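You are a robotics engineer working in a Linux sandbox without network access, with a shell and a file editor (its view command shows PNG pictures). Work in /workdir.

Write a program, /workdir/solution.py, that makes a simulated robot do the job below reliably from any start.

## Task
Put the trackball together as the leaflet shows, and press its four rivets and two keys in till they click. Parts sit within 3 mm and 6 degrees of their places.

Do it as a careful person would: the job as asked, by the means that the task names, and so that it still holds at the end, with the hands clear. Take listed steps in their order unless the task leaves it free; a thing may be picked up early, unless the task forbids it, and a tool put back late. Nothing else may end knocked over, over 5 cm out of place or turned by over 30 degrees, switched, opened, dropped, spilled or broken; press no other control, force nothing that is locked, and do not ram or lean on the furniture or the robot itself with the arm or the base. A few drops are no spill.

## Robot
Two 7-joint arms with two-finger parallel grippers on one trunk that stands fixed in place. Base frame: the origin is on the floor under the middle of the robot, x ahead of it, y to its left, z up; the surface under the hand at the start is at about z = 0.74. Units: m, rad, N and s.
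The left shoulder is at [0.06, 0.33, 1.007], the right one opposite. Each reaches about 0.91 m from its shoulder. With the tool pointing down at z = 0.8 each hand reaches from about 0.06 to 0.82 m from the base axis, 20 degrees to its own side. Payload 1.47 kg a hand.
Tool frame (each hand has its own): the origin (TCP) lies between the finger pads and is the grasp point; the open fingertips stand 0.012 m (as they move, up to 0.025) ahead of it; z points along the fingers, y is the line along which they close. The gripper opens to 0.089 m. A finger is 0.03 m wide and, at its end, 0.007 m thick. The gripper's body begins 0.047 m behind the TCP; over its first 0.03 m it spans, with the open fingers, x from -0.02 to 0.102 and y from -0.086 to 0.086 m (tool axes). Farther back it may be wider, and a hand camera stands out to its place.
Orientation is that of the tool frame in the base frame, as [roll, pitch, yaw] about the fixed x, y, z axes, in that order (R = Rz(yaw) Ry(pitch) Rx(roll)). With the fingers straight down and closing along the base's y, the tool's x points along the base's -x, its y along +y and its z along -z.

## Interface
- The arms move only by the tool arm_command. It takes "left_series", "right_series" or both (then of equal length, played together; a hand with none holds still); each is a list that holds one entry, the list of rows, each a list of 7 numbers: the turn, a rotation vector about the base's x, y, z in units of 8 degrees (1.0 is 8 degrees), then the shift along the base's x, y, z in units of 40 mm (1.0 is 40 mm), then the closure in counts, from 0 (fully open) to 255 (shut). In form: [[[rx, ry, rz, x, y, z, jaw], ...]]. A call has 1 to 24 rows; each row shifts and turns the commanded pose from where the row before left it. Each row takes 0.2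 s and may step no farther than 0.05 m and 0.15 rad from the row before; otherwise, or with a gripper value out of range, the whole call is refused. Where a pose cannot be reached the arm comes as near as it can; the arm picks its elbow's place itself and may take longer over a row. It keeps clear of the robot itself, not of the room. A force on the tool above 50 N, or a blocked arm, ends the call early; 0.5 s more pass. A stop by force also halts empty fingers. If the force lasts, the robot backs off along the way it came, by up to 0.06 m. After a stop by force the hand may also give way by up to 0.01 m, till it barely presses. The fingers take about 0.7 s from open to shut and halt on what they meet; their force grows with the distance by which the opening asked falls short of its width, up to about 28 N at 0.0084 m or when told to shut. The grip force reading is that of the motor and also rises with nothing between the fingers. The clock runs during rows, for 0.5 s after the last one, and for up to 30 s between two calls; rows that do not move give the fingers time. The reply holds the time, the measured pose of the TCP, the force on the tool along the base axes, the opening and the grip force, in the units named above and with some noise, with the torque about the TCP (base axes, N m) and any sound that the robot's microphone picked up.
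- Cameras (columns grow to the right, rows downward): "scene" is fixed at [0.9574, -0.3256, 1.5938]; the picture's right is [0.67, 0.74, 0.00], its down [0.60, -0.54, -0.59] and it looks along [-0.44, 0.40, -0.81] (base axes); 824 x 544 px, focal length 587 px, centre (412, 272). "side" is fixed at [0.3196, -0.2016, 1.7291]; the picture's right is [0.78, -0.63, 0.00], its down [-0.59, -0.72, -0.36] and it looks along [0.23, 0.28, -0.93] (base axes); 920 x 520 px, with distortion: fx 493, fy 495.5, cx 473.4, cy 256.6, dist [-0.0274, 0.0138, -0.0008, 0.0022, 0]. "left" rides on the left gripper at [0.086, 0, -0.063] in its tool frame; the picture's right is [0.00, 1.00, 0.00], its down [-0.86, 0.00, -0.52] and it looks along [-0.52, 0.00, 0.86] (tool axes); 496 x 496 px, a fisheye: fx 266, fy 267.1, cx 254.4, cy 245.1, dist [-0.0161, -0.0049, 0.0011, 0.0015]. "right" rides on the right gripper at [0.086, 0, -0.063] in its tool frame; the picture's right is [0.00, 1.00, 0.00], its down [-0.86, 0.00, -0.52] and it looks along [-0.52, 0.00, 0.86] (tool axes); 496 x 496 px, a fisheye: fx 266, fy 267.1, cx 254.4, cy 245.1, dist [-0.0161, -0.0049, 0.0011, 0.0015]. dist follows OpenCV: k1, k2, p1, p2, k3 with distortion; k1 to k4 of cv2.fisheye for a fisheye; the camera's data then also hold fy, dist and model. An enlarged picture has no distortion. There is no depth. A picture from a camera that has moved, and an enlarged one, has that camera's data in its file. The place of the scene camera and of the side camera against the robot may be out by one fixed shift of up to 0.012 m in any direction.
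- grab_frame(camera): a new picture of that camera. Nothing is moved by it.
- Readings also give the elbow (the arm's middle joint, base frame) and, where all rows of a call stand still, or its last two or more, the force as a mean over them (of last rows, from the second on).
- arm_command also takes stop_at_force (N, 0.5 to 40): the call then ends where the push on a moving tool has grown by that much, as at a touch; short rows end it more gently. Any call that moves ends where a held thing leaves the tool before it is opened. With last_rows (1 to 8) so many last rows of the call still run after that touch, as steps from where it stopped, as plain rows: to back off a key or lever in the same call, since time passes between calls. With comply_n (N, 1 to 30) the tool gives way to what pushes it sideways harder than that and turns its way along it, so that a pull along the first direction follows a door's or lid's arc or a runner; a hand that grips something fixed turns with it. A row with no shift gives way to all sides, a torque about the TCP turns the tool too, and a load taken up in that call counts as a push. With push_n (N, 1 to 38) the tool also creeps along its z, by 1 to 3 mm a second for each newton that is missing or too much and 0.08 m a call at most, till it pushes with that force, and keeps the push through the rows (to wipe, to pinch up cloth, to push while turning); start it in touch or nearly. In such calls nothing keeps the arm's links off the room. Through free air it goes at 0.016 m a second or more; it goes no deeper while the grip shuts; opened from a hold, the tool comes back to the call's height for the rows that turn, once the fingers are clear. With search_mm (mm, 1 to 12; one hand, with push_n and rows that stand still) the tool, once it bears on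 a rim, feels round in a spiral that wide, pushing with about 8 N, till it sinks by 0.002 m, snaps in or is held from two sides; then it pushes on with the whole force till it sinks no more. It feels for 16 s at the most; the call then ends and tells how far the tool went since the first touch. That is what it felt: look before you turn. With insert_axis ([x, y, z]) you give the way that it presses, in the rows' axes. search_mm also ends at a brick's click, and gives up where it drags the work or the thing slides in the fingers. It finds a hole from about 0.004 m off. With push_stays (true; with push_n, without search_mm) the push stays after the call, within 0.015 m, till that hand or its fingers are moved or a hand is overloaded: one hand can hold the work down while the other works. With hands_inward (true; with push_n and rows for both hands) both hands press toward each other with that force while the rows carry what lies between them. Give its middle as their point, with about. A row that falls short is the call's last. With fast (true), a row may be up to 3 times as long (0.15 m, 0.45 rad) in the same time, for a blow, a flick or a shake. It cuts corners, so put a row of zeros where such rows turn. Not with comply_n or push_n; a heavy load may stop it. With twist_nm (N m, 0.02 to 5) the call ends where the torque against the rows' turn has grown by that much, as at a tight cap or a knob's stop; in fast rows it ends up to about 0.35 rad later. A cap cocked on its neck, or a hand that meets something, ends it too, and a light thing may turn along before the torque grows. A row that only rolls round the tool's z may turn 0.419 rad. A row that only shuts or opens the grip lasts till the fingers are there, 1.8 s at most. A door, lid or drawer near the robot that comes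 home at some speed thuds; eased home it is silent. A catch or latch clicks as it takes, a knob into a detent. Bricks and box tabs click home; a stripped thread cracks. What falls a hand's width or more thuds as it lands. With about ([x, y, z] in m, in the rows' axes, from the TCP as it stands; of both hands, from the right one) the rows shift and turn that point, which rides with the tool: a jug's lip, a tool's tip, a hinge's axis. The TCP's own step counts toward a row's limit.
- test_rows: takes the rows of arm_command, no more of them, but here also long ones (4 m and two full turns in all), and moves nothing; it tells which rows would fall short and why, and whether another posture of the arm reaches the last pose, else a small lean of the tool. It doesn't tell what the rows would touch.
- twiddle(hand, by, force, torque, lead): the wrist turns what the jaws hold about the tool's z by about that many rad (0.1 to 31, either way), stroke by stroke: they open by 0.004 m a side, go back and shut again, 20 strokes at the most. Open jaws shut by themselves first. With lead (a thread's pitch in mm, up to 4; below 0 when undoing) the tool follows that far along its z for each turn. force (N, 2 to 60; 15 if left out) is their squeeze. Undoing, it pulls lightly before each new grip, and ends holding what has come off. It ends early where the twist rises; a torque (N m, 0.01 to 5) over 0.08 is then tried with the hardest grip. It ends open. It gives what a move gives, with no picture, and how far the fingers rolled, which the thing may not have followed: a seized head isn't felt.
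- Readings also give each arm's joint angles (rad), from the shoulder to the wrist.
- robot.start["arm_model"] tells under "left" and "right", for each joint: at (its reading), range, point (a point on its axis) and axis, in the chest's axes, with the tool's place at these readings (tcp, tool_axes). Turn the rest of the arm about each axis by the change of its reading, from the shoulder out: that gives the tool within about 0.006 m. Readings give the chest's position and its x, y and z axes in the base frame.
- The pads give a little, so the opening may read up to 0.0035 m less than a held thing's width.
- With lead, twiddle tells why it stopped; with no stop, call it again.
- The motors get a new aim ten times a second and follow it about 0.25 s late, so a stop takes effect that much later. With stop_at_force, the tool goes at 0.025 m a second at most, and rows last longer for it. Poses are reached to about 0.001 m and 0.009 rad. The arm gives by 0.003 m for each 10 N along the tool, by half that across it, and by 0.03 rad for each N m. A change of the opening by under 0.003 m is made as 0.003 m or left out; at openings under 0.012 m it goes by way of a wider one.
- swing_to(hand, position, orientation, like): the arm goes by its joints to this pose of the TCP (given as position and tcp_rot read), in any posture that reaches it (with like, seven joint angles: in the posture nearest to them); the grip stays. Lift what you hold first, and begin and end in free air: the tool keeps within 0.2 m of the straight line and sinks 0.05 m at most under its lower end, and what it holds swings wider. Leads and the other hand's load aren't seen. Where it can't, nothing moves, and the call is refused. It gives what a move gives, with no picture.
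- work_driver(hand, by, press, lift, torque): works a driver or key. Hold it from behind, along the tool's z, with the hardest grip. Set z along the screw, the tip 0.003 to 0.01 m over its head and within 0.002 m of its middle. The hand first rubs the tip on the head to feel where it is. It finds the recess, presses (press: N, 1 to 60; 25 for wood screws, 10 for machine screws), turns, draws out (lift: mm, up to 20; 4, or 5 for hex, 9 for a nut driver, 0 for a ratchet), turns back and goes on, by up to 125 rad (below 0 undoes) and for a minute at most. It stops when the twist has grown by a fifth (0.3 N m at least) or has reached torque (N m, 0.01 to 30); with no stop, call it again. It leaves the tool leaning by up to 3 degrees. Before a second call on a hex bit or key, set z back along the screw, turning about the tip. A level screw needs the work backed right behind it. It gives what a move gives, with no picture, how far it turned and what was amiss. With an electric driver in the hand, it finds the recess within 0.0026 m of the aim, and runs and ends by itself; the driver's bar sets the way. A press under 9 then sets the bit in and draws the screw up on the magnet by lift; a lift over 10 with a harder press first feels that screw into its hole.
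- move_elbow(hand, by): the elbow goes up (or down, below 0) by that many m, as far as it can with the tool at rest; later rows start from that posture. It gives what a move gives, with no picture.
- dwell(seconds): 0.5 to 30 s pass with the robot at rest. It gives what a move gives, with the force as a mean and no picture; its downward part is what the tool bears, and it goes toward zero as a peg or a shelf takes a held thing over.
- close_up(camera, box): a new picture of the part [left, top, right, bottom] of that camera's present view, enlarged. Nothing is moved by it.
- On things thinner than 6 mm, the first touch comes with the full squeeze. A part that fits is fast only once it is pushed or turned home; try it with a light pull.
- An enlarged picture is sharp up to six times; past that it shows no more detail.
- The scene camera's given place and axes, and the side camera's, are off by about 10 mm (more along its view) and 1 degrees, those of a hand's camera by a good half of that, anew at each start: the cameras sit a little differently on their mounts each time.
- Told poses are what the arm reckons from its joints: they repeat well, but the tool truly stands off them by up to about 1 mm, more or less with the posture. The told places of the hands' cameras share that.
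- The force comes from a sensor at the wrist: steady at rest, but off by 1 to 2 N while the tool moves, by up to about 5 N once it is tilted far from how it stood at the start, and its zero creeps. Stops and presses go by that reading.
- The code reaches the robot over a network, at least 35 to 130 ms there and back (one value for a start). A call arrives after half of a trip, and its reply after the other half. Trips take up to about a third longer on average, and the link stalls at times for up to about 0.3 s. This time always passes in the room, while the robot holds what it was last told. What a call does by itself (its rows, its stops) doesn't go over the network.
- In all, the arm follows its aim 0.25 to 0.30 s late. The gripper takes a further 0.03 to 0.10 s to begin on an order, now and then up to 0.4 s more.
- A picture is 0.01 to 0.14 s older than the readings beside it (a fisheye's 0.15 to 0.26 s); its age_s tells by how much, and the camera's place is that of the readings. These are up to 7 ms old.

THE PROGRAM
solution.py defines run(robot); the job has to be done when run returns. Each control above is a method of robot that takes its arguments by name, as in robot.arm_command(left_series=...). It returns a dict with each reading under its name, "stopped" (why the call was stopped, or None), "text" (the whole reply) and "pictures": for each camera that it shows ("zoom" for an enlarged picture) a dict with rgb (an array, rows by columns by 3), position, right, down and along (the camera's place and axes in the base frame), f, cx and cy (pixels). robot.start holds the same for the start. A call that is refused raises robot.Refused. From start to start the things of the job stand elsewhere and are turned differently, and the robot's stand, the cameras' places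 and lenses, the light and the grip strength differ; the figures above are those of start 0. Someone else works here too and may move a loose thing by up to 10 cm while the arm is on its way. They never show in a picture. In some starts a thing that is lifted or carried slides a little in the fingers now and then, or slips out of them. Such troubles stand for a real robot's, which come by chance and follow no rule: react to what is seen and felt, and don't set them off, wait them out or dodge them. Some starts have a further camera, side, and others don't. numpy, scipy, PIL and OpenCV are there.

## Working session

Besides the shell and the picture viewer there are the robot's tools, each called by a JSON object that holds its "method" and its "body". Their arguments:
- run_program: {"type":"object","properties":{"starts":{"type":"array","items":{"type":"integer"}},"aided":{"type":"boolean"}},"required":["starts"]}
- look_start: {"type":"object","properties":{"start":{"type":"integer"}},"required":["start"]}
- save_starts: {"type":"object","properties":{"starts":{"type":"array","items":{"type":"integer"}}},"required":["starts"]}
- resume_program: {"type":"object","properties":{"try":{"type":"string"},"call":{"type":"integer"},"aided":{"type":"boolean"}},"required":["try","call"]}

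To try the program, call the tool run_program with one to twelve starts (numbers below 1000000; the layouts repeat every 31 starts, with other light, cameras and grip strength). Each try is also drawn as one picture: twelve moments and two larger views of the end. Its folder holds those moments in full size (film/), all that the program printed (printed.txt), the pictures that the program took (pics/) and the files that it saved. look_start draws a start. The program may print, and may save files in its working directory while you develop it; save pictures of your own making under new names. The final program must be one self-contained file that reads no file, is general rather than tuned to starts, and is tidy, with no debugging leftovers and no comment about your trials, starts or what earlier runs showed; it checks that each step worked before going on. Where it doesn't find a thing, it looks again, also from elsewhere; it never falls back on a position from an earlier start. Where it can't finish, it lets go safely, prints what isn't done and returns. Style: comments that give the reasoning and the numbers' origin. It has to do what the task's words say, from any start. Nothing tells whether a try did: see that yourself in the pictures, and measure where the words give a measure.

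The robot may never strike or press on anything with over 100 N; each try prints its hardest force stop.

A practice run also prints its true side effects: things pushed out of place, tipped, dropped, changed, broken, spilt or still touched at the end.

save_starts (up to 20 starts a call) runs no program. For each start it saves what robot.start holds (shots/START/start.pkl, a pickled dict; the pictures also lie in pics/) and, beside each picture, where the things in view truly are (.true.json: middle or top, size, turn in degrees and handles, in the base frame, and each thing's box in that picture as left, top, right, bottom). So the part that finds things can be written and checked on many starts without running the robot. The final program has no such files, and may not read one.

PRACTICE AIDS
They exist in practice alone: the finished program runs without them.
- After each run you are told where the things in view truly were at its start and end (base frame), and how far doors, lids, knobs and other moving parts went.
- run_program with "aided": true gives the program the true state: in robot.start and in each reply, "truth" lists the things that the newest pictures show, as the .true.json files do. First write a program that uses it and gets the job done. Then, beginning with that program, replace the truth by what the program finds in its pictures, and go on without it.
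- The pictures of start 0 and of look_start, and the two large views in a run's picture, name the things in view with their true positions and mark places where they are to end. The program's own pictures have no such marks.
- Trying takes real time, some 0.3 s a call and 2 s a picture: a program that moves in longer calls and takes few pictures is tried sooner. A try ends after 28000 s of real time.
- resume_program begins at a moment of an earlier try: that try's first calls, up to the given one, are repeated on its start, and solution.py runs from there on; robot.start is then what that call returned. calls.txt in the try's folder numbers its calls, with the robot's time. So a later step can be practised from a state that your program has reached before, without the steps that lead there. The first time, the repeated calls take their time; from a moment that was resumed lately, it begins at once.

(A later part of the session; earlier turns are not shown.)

```bash
cd /workdir && cat src/g_find.py src/k_cell.py
```

```text
# ----------------------------------------------------------------------------------------------
# Finding the loose parts, however they lie.
# ----------------------------------------------------------------------------------------------

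class Kind:
    """A sort of part. `cues` are the colours that give it away and `grain` the mm to a pixel at which it is
    searched for; `ups` the directions of its own frame that may point up when it lies about; `twins` the
    turns that leave it the same; `drops` the heights over its seat from which it may be let go."""

    def __init__(self, name, solid, count, cues, grain, ups, yaws, twins, drops):
        self.name, self.solid, self.count, self.grain = name, solid, count, grain
        self.cues, self.twins, self.drops = [COLOURS.index(colour) for colour in cues], np.array(twins), drops
        self.size = np.ptp(solid.hull, axis=0).max() / 2
        self.poses = np.array([turn(Z, yaw) @ self.lying(up) for up in ups for yaw in np.arange(yaws) * 360 / yaws])

    def lying(self, up):
        """The pose in which it rests on the plane z = 0, over the origin, with `up` pointing up."""
        T = pose(R=Rotation.align_vectors([Z], [unit(np.array(up, float))])[0].as_matrix())
        hull = apply(T, self.solid.hull)
        return shift(*-hull.mean(0)[:2], -hull[:, 2].min()) @ T

    def squared(self, T):
        """The same pose with a round part's free spin set so that its y is level."""
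        if self.solid is BALL:
            return pose(T[:3, 3])
        if len(self.twins) > 2:
            axis = Z if self.solid is RIVET else X
            return min((T @ turn(axis, a) for a in range(180)), key=lambda spun: abs(spun[2, 1]))
        return T


class Thing:
    def __init__(self, solid, T, kind=None, quality=1.0):
        self.solid, self.T, self.kind, self.quality = solid, T, kind, quality
        self.seat = None                          # where it has been put, once that is done

    @property
    def middle(self):
        return apply(self.T, (self.solid.hull.min(0) + self.solid.hull.max(0)) / 2)


def solids(things):
    return [(thing.solid, thing.T) for thing in things]


def screens_of(things):
    """The solids that may hide a part."""
    return solids(thing for thing in things if thing.solid is not BOARD)


# Flat on any face, or leaning by 22 or 45 degrees on the board's edge or on something else.
ANY_UP = [up for up in itertools.product((-1, -0.4, 0, 0.4, 1), repeat=3) if max(np.abs(up)) == 1]
HALF_UPS = [up for up in ANY_UP if up[:2] >= (0, 0)]               # for parts alike after half a turn
ROUND_UPS = [(np.sin(a), 0, np.cos(a)) for a in np.radians(np.arange(0, 181, 15))]
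ROLLER_UPS = [(np.sin(a), 0, np.cos(a)) for a in np.radians([-90, -40, -27, -16, -7, 0, 7, 16, 27, 40, 90])]
SAME, HALF_TURNS = [np.eye(4)], [np.eye(4), turn(Z, 180)]
ROLLS, SPINS = ([turn(axis, a) for a in range(0, 360, 15)] for axis in (X, Z))
# In the order in which they are looked for: what is found no longer misleads the search for the rest.
# A part is let go no higher than where its seat's walls already guide it.
KINDS = {kind.name: kind for kind in (
    Kind("ball", BALL, 1, ["yellow"], 1.5, [Z], 1, [S @ turn(Y, a) for S in SPINS for a in range(-45, 46, 15)], [0]),
    Kind("cover", COVER, 1, ["blue"], 1.8, [Z], 90, SAME, [0, 10, 13, 16, 19]),
    Kind("switch", SWITCH, 2, ["orange"], 0.9, HALF_UPS, 24, HALF_TURNS, [0, 2, 4]),
    Kind("encoder", ENCODER, 2, ["black", "steel"], 1.0, ROLLER_UPS, 36, ROLLS, [0, 1.2, 2.4]),
    Kind("sensor", SENSOR, 2, ["black", "green"], 1.0, ANY_UP, 24, SAME, [0, 2]),
    Kind("rivet", RIVET, 4, ["black"], 0.8, ROUND_UPS, 24, SPINS, [3, 5]),
    Kind("idler", IDLER, 1, ["steel"], 1.0, ROLLER_UPS[5:], 36, [H @ R for H in HALF_TURNS for R in ROLLS], [0, 1.2, 2.4]),
    Kind("key", KEY, 2, ["white"], 1.0, HALF_UPS, 30, HALF_TURNS, [3, 6]))}


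# True parts match by 0.5 to 0.9 (a white key on the white table least), other things by less than 0.4.
PLAUSIBLE, SURE = 0.4, 0.52


def likely_places(kind, views, hidden, centre, half):
    """Places within `half` of the centre where all views show the kind's colours amid edges of every
    direction (which the long edges of board and mat lack), the likeliest first."""
    step, total, count = 1.5, 0, 0
    cells, blur = (np.array(half) / step).astype(int), 0.5 * kind.size / step
    for view in views:
        plan, clear = view.plan_view(centre, cells, step, hidden)
        strength, heading = gradients(plan)
        maps = colour_maps(plan)
        edges, along, across, *cues = (cv2.GaussianBlur(np.float32(layer * clear), (0, 0), blur) for layer in (
            strength, strength * np.cos(heading), strength * np.sin(heading), *(maps[k] for k in kind.cues)))
        share = cv2.GaussianBlur(np.float32(clear), (0, 0), blur) ** 2
        cue = np.maximum(edges - np.hypot(along, across), 0) * np.prod(cues, 0) ** (1 / len(cues))
        total, count = total + share * np.log(cue + 1e-4), count + share
    score = np.exp((total + 0.3 * np.log(1e-4)) / (count + 0.3))
    peaks = np.argwhere((score == cv2.dilate(score, np.ones((int(2 * blur) * 2 + 1,) * 2))) & (score > 1e-3))
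    peaks = peaks[np.argsort(-score[tuple(peaks.T)])]
    return centre + step * np.pad(peaks - cells, ((0, 0), (0, 1)))


def ground_levels(place, radius, things):
    """The heights of the surfaces on which something at this place may rest."""
    spots = place * (1, 1, 0) + radius * spread(60) * (1, 1, 0)
    heights = np.arange(TABLE_Z, 60)
    columns = spots[:, None] + heights[:, None] * Z
    filled = np.min([thing.solid.distance(apply(inv(thing.T), columns)) for thing in things], 0) <= 0
    levels, counts = np.unique(np.where(filled, heights, TABLE_Z).max(1), return_counts=True)
    base = 0.0 if BOARD.distance(place * (1, 1, 0)) <= 0 else TABLE_Z
    return sorted({base, *levels[counts >= 9]})


def overlap(solid, T, things):
    """How deep (mm) the solid at T would stick in the things or the table."""
    points = apply(T, solid.face[:, :3])
    depths = [-thing.solid.distance(apply(inv(thing.T), points)).min() for thing in things]
    return max(depths + [TABLE_Z - points[:, 2].min()])


def match(solid, T, views, screens):
    """How well the solid at T explains the views (0 to 1): its edges are there and it has its colours."""
    edges, counts = np.array([support(solid, T, view, 0.8, screens) for view in views]).T
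    colours = [tint(solid, T, view, screens) for view in views]
    return np.average(edges * np.sqrt(colours), weights=counts + 1e-9)


def unlike(solid, T, poses):
    """How far (mm) the solid at each of the poses sticks out of the solid at T."""
    return solid.distance(apply(inv(T) @ poses, solid.hull)).max(-1)


def examine(kind, place, views, others):
    """The best match for a part of the kind near the place, and its pose."""
    levels = ground_levels(place, min(kind.size, 20), others)
    place = place * (1, 1, 0) + (np.mean(levels) + 0.5 * min(kind.size, 30)) * Z
    probes, screens = square(place, 0.5 * kind.size), screens_of(others)
    views = sorted(views, key=lambda view: (-view.shows(probes, screens).sum(), norm(view.eye - place)))
    views = [view for view in views[:4] if view.shows(probes).any()]
    if not views:
        return 0.0, pose(place)

    def tried(T):
        T = fit(kind.solid, T, views, kind.grain * np.array([2.5, 2, 1.5, 1.2]), screens)
        return match(kind.solid, T, views, screens) * (overlap(kind.solid, T, others) < 3), T

    poses = np.vstack([shift(z=level) @ kind.poses for level in levels])
    poses = search(kind.solid, poses, views, place, 6 + 0.5 * kind.size, kind.grain)[0][:200]
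    results = [tried(poses[0])]
    while len(results) < 4 and PLAUSIBLE / 2 < max(quality for quality, _ in results) < 0.68:
        poses = poses[np.minimum(unlike(kind.solid, results[-1][1], poses), unlike(kind.solid, poses[0], poses)) > 3]
        if not len(poses):
            break
        results.append(tried(poses[0]))
    quality, T = max(results, key=lambda result: result[0])
    if quality > PLAUSIBLE / 2:
        # With its main body in the same place but turned end for end, a part can look much the same.
        body = pose(kind.solid.bodies[0][0].T[:3, 3])
        flips = [T @ body @ turn(axis, 180) @ inv(body) for axis in (X, Z)]
        results += [tried(flip) for flip in flips if unlike(kind.solid, T, flip) > 2]
    return max(results, key=lambda result: result[0])


def find(kind, count, views, others, centre, half):
    """Up to `count` parts of the kind within `half` of the centre, beside the known other things.
    It looks on the open ground first, then also on the fixtures and the cover and in the housing."""
    found, tried = [], []
    for bare in ([BOARD], [BOARD, FIXTURES, HOUSING, COVER]):
        hidden = solids(thing for thing in others if thing.solid not in bare)
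        places = likely_places(kind, views, hidden, centre, half)
        for place in [p for p in places if all(norm(p - other) > 4 for other in tried)][:count + 9]:
            sure = [thing for thing in found if thing.quality > SURE]
            if len(sure) >= count:
                return sure
            if all(norm((thing.middle - place)[:2]) > kind.size for thing in sure):
                tried.append(place)
                quality, T = examine(kind, place, views, others + sure)
                rivals, found = found + [Thing(kind.solid, kind.squared(T), kind, quality)], []
                for thing in sorted(rivals, key=lambda thing: -thing.quality):
                    if thing.quality > PLAUSIBLE and overlap(kind.solid, thing.T, found) < 3:
                        found.append(thing)
    return found[:count]


def square(centre, half):
    return np.array(centre, float) + half * np.array([(a, b, 0) for a in (-1, 1) for b in (-1, 1)])


def balance(view):
    """Sets the view's gain so that the board, the commonest thing in it, has its true colour."""
    spots = np.array([(x, y, 0) for x in range(-170, 121, 10) for y in range(-315, 316, 10)], float)
    spots = spots[view.shows(spots, [(HOUSING, np.eye(4))])]
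    colours = view.sample(view.project(spots)[None], 1.5)[0] / view.gain
    view.gain = np.float32(BOARD_RGB / np.median(colours, 0))
    return view.gain


def find_furnishings(views):
    """The tray and the leaflet, which the hands have to keep off."""
    return [Thing(TRAY, shift(117.5, 422, TABLE_Z)), Thing(LEAFLET, shift(200, -40, TABLE_Z))]


# ----------------------------------------------------------------------------------------------
# The cell: both hands, what is known to lie where, and the ways to get about and look.
# ----------------------------------------------------------------------------------------------

TABLE_MIDDLE, TABLE_HALF = np.array([-15.0, 0, 5]), (260, 500)      # where loose parts may lie


def firmness(shift_mm, turn_degrees):
    """A prior's weight for these expected errors along and about the axes. In a fit, each of some
    hundred edge points weighs 1 per mm squared, and together they are good to about 0.05 mm."""
    return np.diag(0.4 / np.r_[np.broadcast_to(shift_mm, 3), np.radians(np.broadcast_to(turn_degrees, 3))]) ** 2


class Cell:
    def __init__(self, robot):
        readings = dict(robot.start)
        self.hands = [Hand(robot, side, readings) for side in ("left", "right")]
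        self.things, self.parked = [], []

    def parts(self, name):
        return [thing for thing in self.things if thing.kind is KINDS[name]]

    def others(self, part):
        return [thing for thing in self.things if thing is not part]

    def clear_way(self, hand, start, end):
        """Whether the hand, with what it holds, stays 20 mm off everything as the joints go from start to end."""
        tools = hand.base @ hand.arm.forward(np.linspace(start, end, 25))[0]
        balls = np.vstack([body_balls(np.array([hand.gap]))[0], [(0, 0, 10, 25 + hand.gap / 2)]])
        if hand.load:
            balls = np.vstack([balls, np.pad(apply(inv(hand.grip), hand.load.solid.hull), ((0, 0), (0, 1)))])
        return (distance_to(self.others(hand.load), apply(tools, balls[:, :3]), 100) - balls[:, 3]).min() > 20

    def fly(self, hand, T, posture):
        """Straight up to cruising height, then by the joints to T, with the other hand out of the way."""
        for other in self.hands:
            if other is not hand:
                self.park(other)
        self.parked = [other for other in self.hands if other is not hand]
        self.travel(hand, T, posture)

    def travel(self, hand, T, posture):
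        if self.things and raised(hand.tool)[2, 3] > hand.tool[2, 3] + 5:
            hand.move(raised(hand.tool))
        stops = [posture]
        if not self.clear_way(hand, hand.joints, posture):
            # The way leads over a posture with the arm drawn in and the tool high above the table.
            middle = (hand.joints + posture) / 2
            stops.insert(0, np.r_[middle[0], -0.1, 0, 1.8, 0, 1.4, middle[6]])
        for stop in stops:
            hand.swing(stop, T if stop is posture else None)

    def park(self, hand):
        if hand not in self.parked:
            T = hand.base @ shift(300, 430 * hand.sign, 1050) @ turn(Z, 180 + 60 * hand.sign) @ turn(X, 180)
            self.travel(hand, T, hand.postures(T)[0])
            self.parked.append(hand)

    def view_from(self, hand, eye, aim, heading, points, tile):
        """A view of the points with the camera at the eye, or as near to it as the arm reaches."""
        toward = unit(apply(hand.base, hand.arm.shoulder) - eye) * (1, 1, 0)
        for back, aside in itertools.product(range(0, 400, 25), (0, 25)):
            T = viewpoint(eye + back * toward, aim, heading + aside)
            postures = hand.postures(T) if hand.spare_reach(T) > 15 else []
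            if len(postures):
                self.fly(hand, T, postures[0])
                hand.settle(0.8)
                return hand.look(points, tile)
        raise Trouble(f"the {hand.side} camera cannot be brought to look there")

    def find_housing(self):
        """Sets up the kit's frame. Until then that is the base's, in which the board's top is at 750."""
        hand = self.hands[0]
        turns = np.array([shift(z=750) @ turn(Z, a) for a in range(0, 360, 4)])
        for x, y in ((640, 0), (640, 200), (640, -200), (480, 0)):
            view = self.view_from(hand, np.array([x - 170, y / 2 + 80, 1140]), (x, y, 750), 215, square((x, y, 750), 200), 0.95)
            T = search(HOUSING, turns, [view], np.array([x, y, 768.0]), 170, 1.5, tinted=False)[0][0]
            T = fit(HOUSING, T, [view], (6, 4, 3, 2, 1.5))
            if support(HOUSING, T, view, 1.0)[0] > 0.55:
                for hand in self.hands:
                    hand.base = inv(pose(T[:3, 3]) @ turn(Z, np.degrees(np.arctan2(T[1, 0], T[0, 0]))))
                self.things = [Thing(solid, np.eye(4)) for solid in (HOUSING, BOARD, FIXTURES)]
                return
        raise Trouble("the housing was not found")

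    def panorama(self, hand):
        """Views of the hand's half of the table, the housing included, from four sides."""
        side, views = np.array([1, hand.sign, 1]), []
        area = side * [(x, y, 0) for x in (-235, 225) for y in (-90, 440)]
        for eye, aim, heading in (((-240, 170, 360), (-60, 170, 0), 155), ((-70, 380, 350), (-20, 150, 0), 80),
                                  ((60, 190, 390), (-20, 160, 0), 5), ((-60, -30, 350), (-20, 110, 0), -40)):
            views.append(self.view_from(hand, side * eye, side * aim, hand.sign * heading, area, 0.75))
        return views

    def calibrate(self, hand, views):
        """Finds how the hand's camera truly sits and where this arm has the housing, from the housing's
        look in the views, and corrects the views."""
        seen = []
        for view in views:
            turns = np.array([turn(Z, a) for a in (-2, 0, 2)])
            T = search(HOUSING, turns, [view], 18 * Z, 30, 1.0, tinted=False)[0][0]
            T = fit(HOUSING, T, [view], (5, 4, 3, 2, 1.5, 1, 0.7, 0.7))
            if support(HOUSING, T, view, 0.5)[0] > 0.5:
                seen.append((view.told, inv(view.T) @ T))
        if len(seen) < 3:
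            raise Trouble(f"the {hand.side} camera could not be calibrated")

        def misfit(x):
            # A view places the housing to 0.3 mm and 0.002 rad; the board is level; the mount is off by some 6 mm.
            base, mount = nudge(hand.base, x[:6]), nudge(np.eye(4), x[6:])
            gaps = [gap_between(np.eye(4), base @ told @ mount @ housing) for told, housing in seen]
            return np.r_[np.ravel(gaps / np.repeat([0.3, 0.002], 3)), x[3:5] / 0.002, x[6:] / np.repeat([6, 0.012], 3)]

        x = least_squares(misfit, np.zeros(12), x_scale="jac").x
        before, hand.base, hand.mount = hand.base, nudge(hand.base, x[:6]), nudge(np.eye(4), x[6:])
        for view in views:
            view.T = hand.base @ view.told @ hand.mount
            view.screens = [(solid, hand.base @ inv(before) @ T) for solid, T in view.screens]

    def survey(self):
        """Calibrates both hands and finds everything on the table."""
        self.find_housing()
        views = []
        for hand in self.hands:
            own = self.panorama(hand)
            self.calibrate(hand, own)
            hand.gain = np.median([balance(view) for view in own], 0)
            views += own
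        self.things += find_furnishings(views)
        self.take_stock(views, TABLE_MIDDLE, TABLE_HALF)

    def take_stock(self, views, centre, half):
        """Forgets the loose parts that the views do not show where they were, and looks for all that are missing."""
        for part in [thing for thing in self.things if thing.kind and thing.seat is None]:
            screens = screens_of(self.others(part))
            showing = [view for view in views if view.shows(square(part.middle, 8), screens).all()]
            if showing and match(part.solid, part.T, showing, screens) < 0.75 * part.quality:
                self.things.remove(part)
        for kind in KINDS.values():
            if len(self.parts(kind.name)) < kind.count:
                self.things += find(kind, kind.count - len(self.parts(kind.name)), views, self.things, centre, half)

    def look_round(self, place):
        """Takes stock of what lies within 130 mm of the place, and of the whole table if a part is still missing."""
        place = place * (1, 1, 0) + 5 * Z
        hand = min(self.hands, key=lambda hand: norm(apply(hand.base, hand.arm.shoulder) - place))
        views = [self.view_from(hand, place + turn(Z, heading)[:3, :3] @ (120, 0, 290), place, heading, square(place, 130), 2)
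                 for heading in hand.sign * np.array([140, 50, -40, -130])]
        self.take_stock(views, place, (130, 130))
        if any(len(self.parts(kind.name)) < kind.count for kind in KINDS.values()):
            self.take_stock([view for hand in self.hands for view in self.panorama(hand)], TABLE_MIDDLE, TABLE_HALF)
```

```bash
cd /workdir && cat src/h_plan.py
```

```text
# ----------------------------------------------------------------------------------------------
# Planning: ways to grip each part, and which of them fit where it lies and where it is to go.
# ----------------------------------------------------------------------------------------------

# One finger's collision points, from the middle of its pad's tip edge: first the pad's corners.
FINGER = np.array([(x, y, z) for x in (-15, 15) for y in (0, 7) for z in (0, -PAD_LENGTH)]
                  + [(x, 13, z) for x in (-11, 11) for z in (-9, -PAD_LENGTH)]
                  + [(x, y, 0) for x in np.linspace(-15, 15, 16) for y in (0, 3.5, 7)]
                  + [(x, y, z) for x in (-15, 15) for y in (0, 7) for z in np.arange(-2, -PAD_LENGTH, -2.5)]
                  + [(x, 7, -4.5) for x in np.linspace(-12, 12, 7)]
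                  + [(x, 13, -9) for x in np.linspace(-11, 11, 9)]
                  + [(x, 13, z) for x in (-11, 0, 11) for z in np.arange(-13, -PAD_LENGTH, -4)]
                  + [(x, 0, z) for x in (-8, 0, 8) for z in (-6, -13, -21, -29)], np.float32)
CORNERS = 12
# Balls (x, y, z, r) round the gripper's body, the box on its one side, the camera and the wrist.
BODY = np.array([(4, y, z, 29) for y in (-30, 0, 30) for z in (-70, -100)]
                + [(0, y, -140, 43) for y in (-16, 16)] + [(0, 0, z, 52) for z in (-185, -235)]
                + [(-40, 0, z, 23) for z in (-85, -105)] + [(92, 0, -74, 30), (60, 0, -105, 26)], np.float32)
OPEN_TO_TAKE, OPEN_TO_LEAVE = 7.0, 4.5            # by how much the jaws are wider than the part
BACK_OFF = 60.0                                   # from here the camera sees the part past the fingertips
LEAST_CLEARANCE = 0.7                             # the hand is placed to about 0.5 mm
CRUISE_Z = 150.0                                  # a swing may sink by 50, and a part hangs 35 under the tips


def finger_points(gaps, count=None):
    """Both fingers' points in the tool's frame, for each of the openings."""
    points = FINGER[:count] + np.stack([0 * gaps, gaps / 2, tip_of(gaps)], -1)[:, None].astype(np.float32)
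    return np.concatenate([points, points * np.float32([1, -1, 1])], 1)


def body_balls(gaps):
    """The BODY and the links, which run from each finger's root to a knuckle 60 to 86 mm out."""
    root = np.stack([0 * gaps, gaps / 2 + 6, tip_of(gaps) - 44, 0 * gaps + 16], -1)[:, None]
    knuckle = np.stack([0 * gaps, 44 + 0.3 * gaps, 0 * gaps - 55, 0 * gaps + 20], -1)[:, None]
    links = root + np.array([0, 0.33, 0.67, 1])[:, None] * (knuckle - root)
    return np.concatenate([np.tile(BODY, (len(gaps), 1, 1)), links, links * (1, -1, 1, 1)], 1)


def distance_to(things, points, within):
    """The points' distances from the table and the things; exact where it is less than `within`."""
    result = points[..., 2] - TABLE_Z
    for thing in things:
        local = apply(inv(thing.T), points)
        near = ((local > thing.solid.hull.min(0) - within) & (local < thing.solid.hull.max(0) + within)).all(-1)
        result[near] = np.minimum(result[near], thing.solid.distance(local[near]))
    return result


class Room:
    """The free space round a place, on a 1 mm grid. Whatever lies under a thing counts as filled, so
    a hand that has room can always go straight up."""
    AMPLE, HALF, TOP = 5, 100, 100

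    def __init__(self, things, centre):
        self.things, self.low = things, np.r_[np.round(centre[:2]) - self.HALF, TABLE_Z - 2]
        shape = np.array([2 * self.HALF, 2 * self.HALF, self.TOP])
        field = np.tile(np.minimum(np.arange(self.TOP) - 2, self.AMPLE).astype(np.float32), (*shape[:2], 1))
        for thing in things:
            for (body, holes), hull in zip(thing.solid.bodies, thing.solid.hulls):
                corners = apply(thing.T, hull) - self.low
                first = np.maximum(corners.min(0) - self.AMPLE, 0).astype(int)
                last = np.minimum(corners.max(0) + self.AMPLE + 2, shape).astype(int)
                for x in range(first[0], last[0] if (last > first).all() else 0, 16):
                    block = np.s_[x:min(x + 16, last[0]), first[1]:last[1], first[2]:last[2]]
                    local = apply(inv(thing.T), np.moveaxis(np.mgrid[block], 0, -1) + self.low)
                    distance = np.max([body.distance(local)] + [-hole.distance(local) for hole in holes], 0)
                    field[block] = np.minimum(field[block], distance)
        self.field = np.minimum.accumulate(field[..., ::-1], 2)[..., ::-1]

    def clearance(self, tools, gaps):
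        """The least room (mm, AMPLE at most) round the hand at each of the tool poses. The quick
        tests come first, and weed out most poses."""
        result = np.full(len(tools), float(self.AMPLE))
        for test in ("corners", "body", "fingers"):
            left = np.nonzero(result > 0)[0]
            for some in np.split(left, range(500, len(left), 500)):
                if test == "body":
                    balls = body_balls(gaps[some])
                    room = distance_to(self.things, apply(tools[some], balls[..., :3]), 60) - balls[..., 3]
                else:
                    cells = apply(tools[some], finger_points(gaps[some], CORNERS if test == "corners" else None)) - self.low
                    room = map_coordinates(self.field, np.moveaxis(cells, -1, 0), order=1, mode="nearest")
                result[some] = np.minimum(result[some], room.min(1))
        return result


class Grips:
    """Poses of the tool in a part's frame, the part's width between the pads, and how poor each hold is."""

    def __init__(self, entries):
        self.T, self.width, self.cost = (np.array(column) for column in zip(*entries))


def patch(x, z):
    """Points 1 mm apart over the ranges x and z of the plane midway between the pads."""
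    return np.array([(a, 0, b) for a in np.linspace(*x, int(x[1] - x[0]) + 1) for b in np.linspace(*z, int(z[1] - z[0]) + 1)])


def pinch(solid, frame, width, contact, cost=0.0, pitches=range(0, 360, 15)):
    """Grips that close along the frame's y on the `contact` points, with the tool pitched about y
    and the pads set deeper or aside. A hold is better the farther inside the pads' edges the contact
    lies, and the wider it is spread against turning."""
    entries = []
    for pitch in pitches:
        x, _, z = apply(turn(Y, -pitch), contact).T
        for depth in [d for d in (3.5, 5, 7, 10, 14, 19) if d < np.ptp(z) + 8]:
            for aside in x[z < z.min() + depth].mean() + np.array([0, -5, 5, -9, 9, -12, 12]):
                inside = np.minimum(z.min() + depth - z, 15 - np.abs(x - aside))
                if inside.max() >= 2.9:
                    breadth = np.sqrt(x[inside > 0.5].var() + z[inside > 0.5].var())
                    entries.append((frame @ turn(Y, pitch) @ shift(aside, 0, z.min() + depth - tip_of(width)), width,
                                    cost + 8 / min(inside.max(), 9) + 4 / (min(breadth, 6) + 1)))
    # The fingers must meet the part on the contact alone, and pass it on their way in.
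    tools, fits = np.array([entry[0] for entry in entries]), True
    for gap, back, least in [(width + 0.6, 0, 0.1)] + [(width + OPEN_TO_TAKE, back, 1.0) for back in (0, 7, 15)]:
        fits &= solid.distance(apply(tools @ shift(z=-back), finger_points(np.array([gap]))[0])).min(1) > least
    return [entry for entry, good in zip(entries, fits) if good]


def both_ways(entries):
    """Each grip also with the camera on the other side."""
    return entries + [(T @ turn(Z, 180), width, cost) for T, width, cost in entries]


def cover_grips():
    """The cover is too wide for the jaws. They take the bridge between the key holes, each pad with one
    corner in a hole, or else reach through the ball's hole and pinch from there to an outer wall."""
    entries = []
    for pitch, depth in itertools.product(range(-50, 51, 10), (4.5, 6, 8)):
        slope = np.radians(max(abs(pitch), 1))
        # Where the top of the cover cuts the pad, measured level from the pad's lowest corner.
        short, long = depth * np.tan(slope), min(depth / np.tan(slope), 30 / np.cos(slope) - depth * np.tan(slope))
        half, side = (short + long) / 2, 1 if pitch >= 0 else -1
        dipped = shift(side * (short - long) / 2, 0, COVER_HEIGHT - depth) @ turn(Y, 180 + pitch) @ shift(15 * side)
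        cost = 2 + 8 / depth
        if half < 9.6:
            entries.append((shift(-51) @ dipped @ shift(z=-tip_of(29.8)), 29.8, cost))
        for yaw, wall in ((0, 79), (90, 81), (180, 71), (270, 65)):
            rim = np.sqrt(27.5 ** 2 - half ** 2)
            entries.append((BALL_XY @ turn(Z, yaw) @ shift(y=(wall + rim) / 2) @ dipped @ shift(z=-tip_of(wall - rim)),
                            wall - rim, cost))
    return both_ways(entries)


@functools.cache
def grips_of(name):
    solid, across_x = KINDS[name].solid, turn(Z, 90)
    if name in ("encoder", "idler"):
        # A roller is best held by its ends: it cannot roll away, and the jaws centre it lengthwise.
        end = 24.0 if name == "encoder" else 17.1
        disc = patch((-6, 6), (-6, 6))
        entries = both_ways(pinch(solid, shift((end - 17.1) / 2) @ across_x, end + 17.1, disc[norm(disc, axis=1) < 6.4], pitches=[180]))
        entries += pinch(solid, np.eye(4), 16, np.vstack([patch((-17, -12), (0, 0)), patch((12, 17), (0, 0))]), 4, range(120, 241, 15))
    elif name == "sensor":
        entries = both_ways(pinch(solid, across_x, 22, np.vstack([patch((0, 0), (-9, 16)), patch((-5, 5), (-16, -9))]))
                            + pinch(solid, shift(y=-2), 5.6, patch((-7, 7), (4.5, 14.5)), 1)
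                            + pinch(solid, np.eye(4), 10, patch((-11, 11), (-16, -9)), 1))
    elif name == "switch":
        entries = pinch(solid, np.eye(4), 12, patch((-10, 10), (-10, 6))) + pinch(solid, across_x, 20, patch((-6, 6), (-10, 6)))
    elif name == "key":
        entries = pinch(solid, np.eye(4), 28, patch((-18, 18), (3, 5))) + pinch(solid, across_x, 36, patch((-14, 14), (3, 5)))
    elif name == "rivet":
        entries = pinch(solid, np.eye(4), 14, patch((0, 0), (3.5, 11)), pitches=range(0, 360, 10))
    elif name == "ball":
        entries = pinch(solid, np.eye(4), 2 * BALL_R, patch((0, 0), (0, 0)), pitches=[180])
    else:
        entries = cover_grips()
    return Grips(entries)


def raised(T, height=CRUISE_Z):
    """The tool's pose moved straight up or down till its fingertips are at the height."""
    return shift(z=height - apply(T, 25 * Z)[2]) @ T


class Site:
    """A part's possible poses at one place, and the cost [hand, grip, pose] of holding it so:
    for little room, a leaning tool and a stretched arm; infinite where it cannot be done."""

    def __init__(self, hands, room, grips, poses, taking, extra=0.0):
        self.hands, self.room, self.poses, self.taking, self.postures = hands, room, poses, taking, {}
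        self.tools = poses[None].astype(np.float32) @ grips.T[:, None].astype(np.float32)
        lean = angle(self.tools[..., :3, 2], -Z)
        spare = np.array([hand.spare_reach(self.tools) for hand in hands])
        wanted = (lean < 68) & (spare.max(0) > 8)
        if not taking:
            # The open jaws leave straight up, so they have to stand level.
            wanted &= np.abs(self.tools[..., 2, 1]) < 0.2
        tools, width = self.tools[wanted], np.broadcast_to(grips.width[:, None], wanted.shape)[wanted]
        stages = [(OPEN_TO_TAKE, back) for back in (0, 12, 30, BACK_OFF)] if taking else [(OPEN_TO_LEAVE, 0)]
        least = room.clearance(tools, width)
        for wider, back in stages:
            free = least > LEAST_CLEARANCE
            least[free] = np.minimum(least[free], room.clearance(tools[free] @ shift(z=-back), width[free] + wider))
        clearance = np.zeros(wanted.shape)
        clearance[wanted] = least
        self.cost = np.where((clearance > LEAST_CLEARANCE) & (spare > 8),
                             extra + 3 / np.maximum(clearance, 0.1) + (lean / 40) ** 2 + 25 / np.maximum(spare, 1), np.inf)

    def only(self, k):
        """The site with its k-th pose alone."""
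        site = copy.copy(self)
        site.poses, site.tools, site.cost, site.postures = self.poses[k:k + 1], self.tools[:, k:k + 1], self.cost[..., k:k + 1], {}
        return site

    def confirm(self, h, g, k):
        """Whether the arm has a posture for this; if not, all holds with the same turn are struck out."""
        hand, tool = self.hands[h], self.tools[g, k].astype(float)
        if (h, g, k) not in self.postures:
            self.postures[h, g, k] = descent(hand, tool, BACK_OFF * self.taking, self.room.things)
        if self.postures[h, g, k] is None:
            self.cost[h][np.abs(self.tools - self.tools[g, k])[..., :3, :3].max((2, 3)) < 0.05] = np.inf
        return self.postures[h, g, k] is not None


def descent(hand, tool, back, things):
    """The arm's posture at cruising height from which it can come straight down, and then by `back`
    along the tool, to this pose, with its joints well off their stops and its forearm in the free."""
    path = inv(hand.base) @ np.array([tool, tool @ shift(z=-back), raised(tool @ shift(z=-back))])
    for posture in hand.postures(tool)[:2]:
        q, reached = hand.arm.solve(path, np.tile(posture, (3, 1)), 25)
        joints = apply(hand.base, hand.arm.forward(q)[1])
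        forearm = joints[:, 3:4] + np.linspace(0, 1, 6)[:, None] * (joints[:, 5:6] - joints[:, 3:4])
        off_stops = np.minimum(q - hand.arm.limits[:, 0], hand.arm.limits[:, 1] - q).min()
        if reached.all() and off_stops > 0.12 and np.ptp(q, axis=0).max() < 0.9 and distance_to(things, forearm, 70).min() > 65:
            return q[2]
    return None


class Hold:
    """One choice out of a Site."""

    def __init__(self, site, grips, h, g, k):
        self.hand, self.pose, self.posture = site.hands[h], site.poses[k], site.postures[h, g, k]
        self.grip, self.width, self.room = grips.T[g], grips.width[g], site.room
        self.tool, self.cost = self.pose @ self.grip, site.cost[h, g, k] + grips.cost[g] / 2


def choose(grips, *sites):
    """The cheapest hand and grip that serve at all the sites, as one Hold for each; or None."""
    while True:
        total = grips.cost + sum(site.cost.min(2) for site in sites)
        h, g = np.unravel_index(total.argmin(), total.shape)
        if np.isinf(total[h, g]):
            return None
        picks = [site.cost[h, g].argmin() for site in sites]
        if all(site.confirm(h, g, k) for site, k in zip(sites, picks)):
            return [Hold(site, grips, h, g, k) for site, k in zip(sites, picks)]


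def seat_site(hands, room, grips, kind, seat):
    poses = np.vstack([shift(z=drop) @ seat @ kind.twins for drop in kind.drops])
    return Site(hands, room, grips, poses, False, 0.3 * np.repeat(kind.drops, len(kind.twins)))


# What points up when a part is laid down to be taken anew. An encoder leans by 7 degrees on its wheel.
# A key found upside down is laid on a side first, where it leans by 15 degrees on its flange.
RESTS = {"rivet": [[X]], "encoder": [[(0.12, 0, 1)]], "key": [[Z], [(1, 0, 0.27), (0, 1, 0.27)]]}


def free_spots(part, others):
    """A few places on the board with room round them, at its near edge and on the part's side if may be."""
    spots = np.array([(x, y, 0) for x in range(-145, 100, 15) for y in range(-285, 290, 15)], float)
    room = distance_to([thing for thing in others if thing.solid is not BOARD], spots + 90 * Z, 200)
    for thing in others:
        if thing.solid is not BOARD:
            room = np.minimum(room, thing.solid.distance(apply(inv(thing.T), spots + 5 * Z)))
    merit = np.minimum(room - part.kind.size, 50) - 0.06 * norm(spots - (-130, 0.6 * part.middle[1], 0), axis=1)
    merit[BOARD.distance(spots + np.sign(spots) * 0.6 * part.kind.size) > 0] = -np.inf
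    for _ in range(4):
        spot = spots[merit.argmax()]
        merit[norm(spots - spot, axis=1) < 70] = -np.inf
        yield spot


def plan_rest(hands, grips, part, others, source, goal):
    """Holds for laying the part down so that it can then be taken for the goal; failing that, so that it
    is at least nearer to upright. Without a goal, for laying it anywhere else."""
    kind, fallback = part.kind, None
    for ups, spot in itertools.product(RESTS.get(kind.name, [[Z]]), free_spots(part, others)):
        poses = np.array([pose(spot) @ turn(Z, yaw) @ kind.lying(up) for up in ups for yaw in range(0, 360, 15)])
        lifted = apply(shift(z=6) @ poses, part.solid.face[::5, :3])
        poses = poses[distance_to(others, lifted, 10).min(1) > 4]
        if not len(poses) or (goal is None and norm((spot - part.middle)[:2]) < 60):
            continue
        rest = Site(hands, Room(others, spot), grips, poses, True)
        first, second = ((grips.cost[:, None] + site.cost.min(2)[..., None] + rest.cost).min((0, 1)) for site in (source, goal or source))
        total = first + np.minimum(second, 100)
        for k in [k for k in np.argsort(total)[:8] if np.isfinite(total[k])]:
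            holds = choose(grips, source, rest.only(k))
            if holds and (goal is None or choose(grips, rest.only(k), goal)):
                return holds
            if holds and not fallback and poses[k, 2, 2] > part.T[2, 2] + 0.3:
                fallback = holds
    return fallback
```

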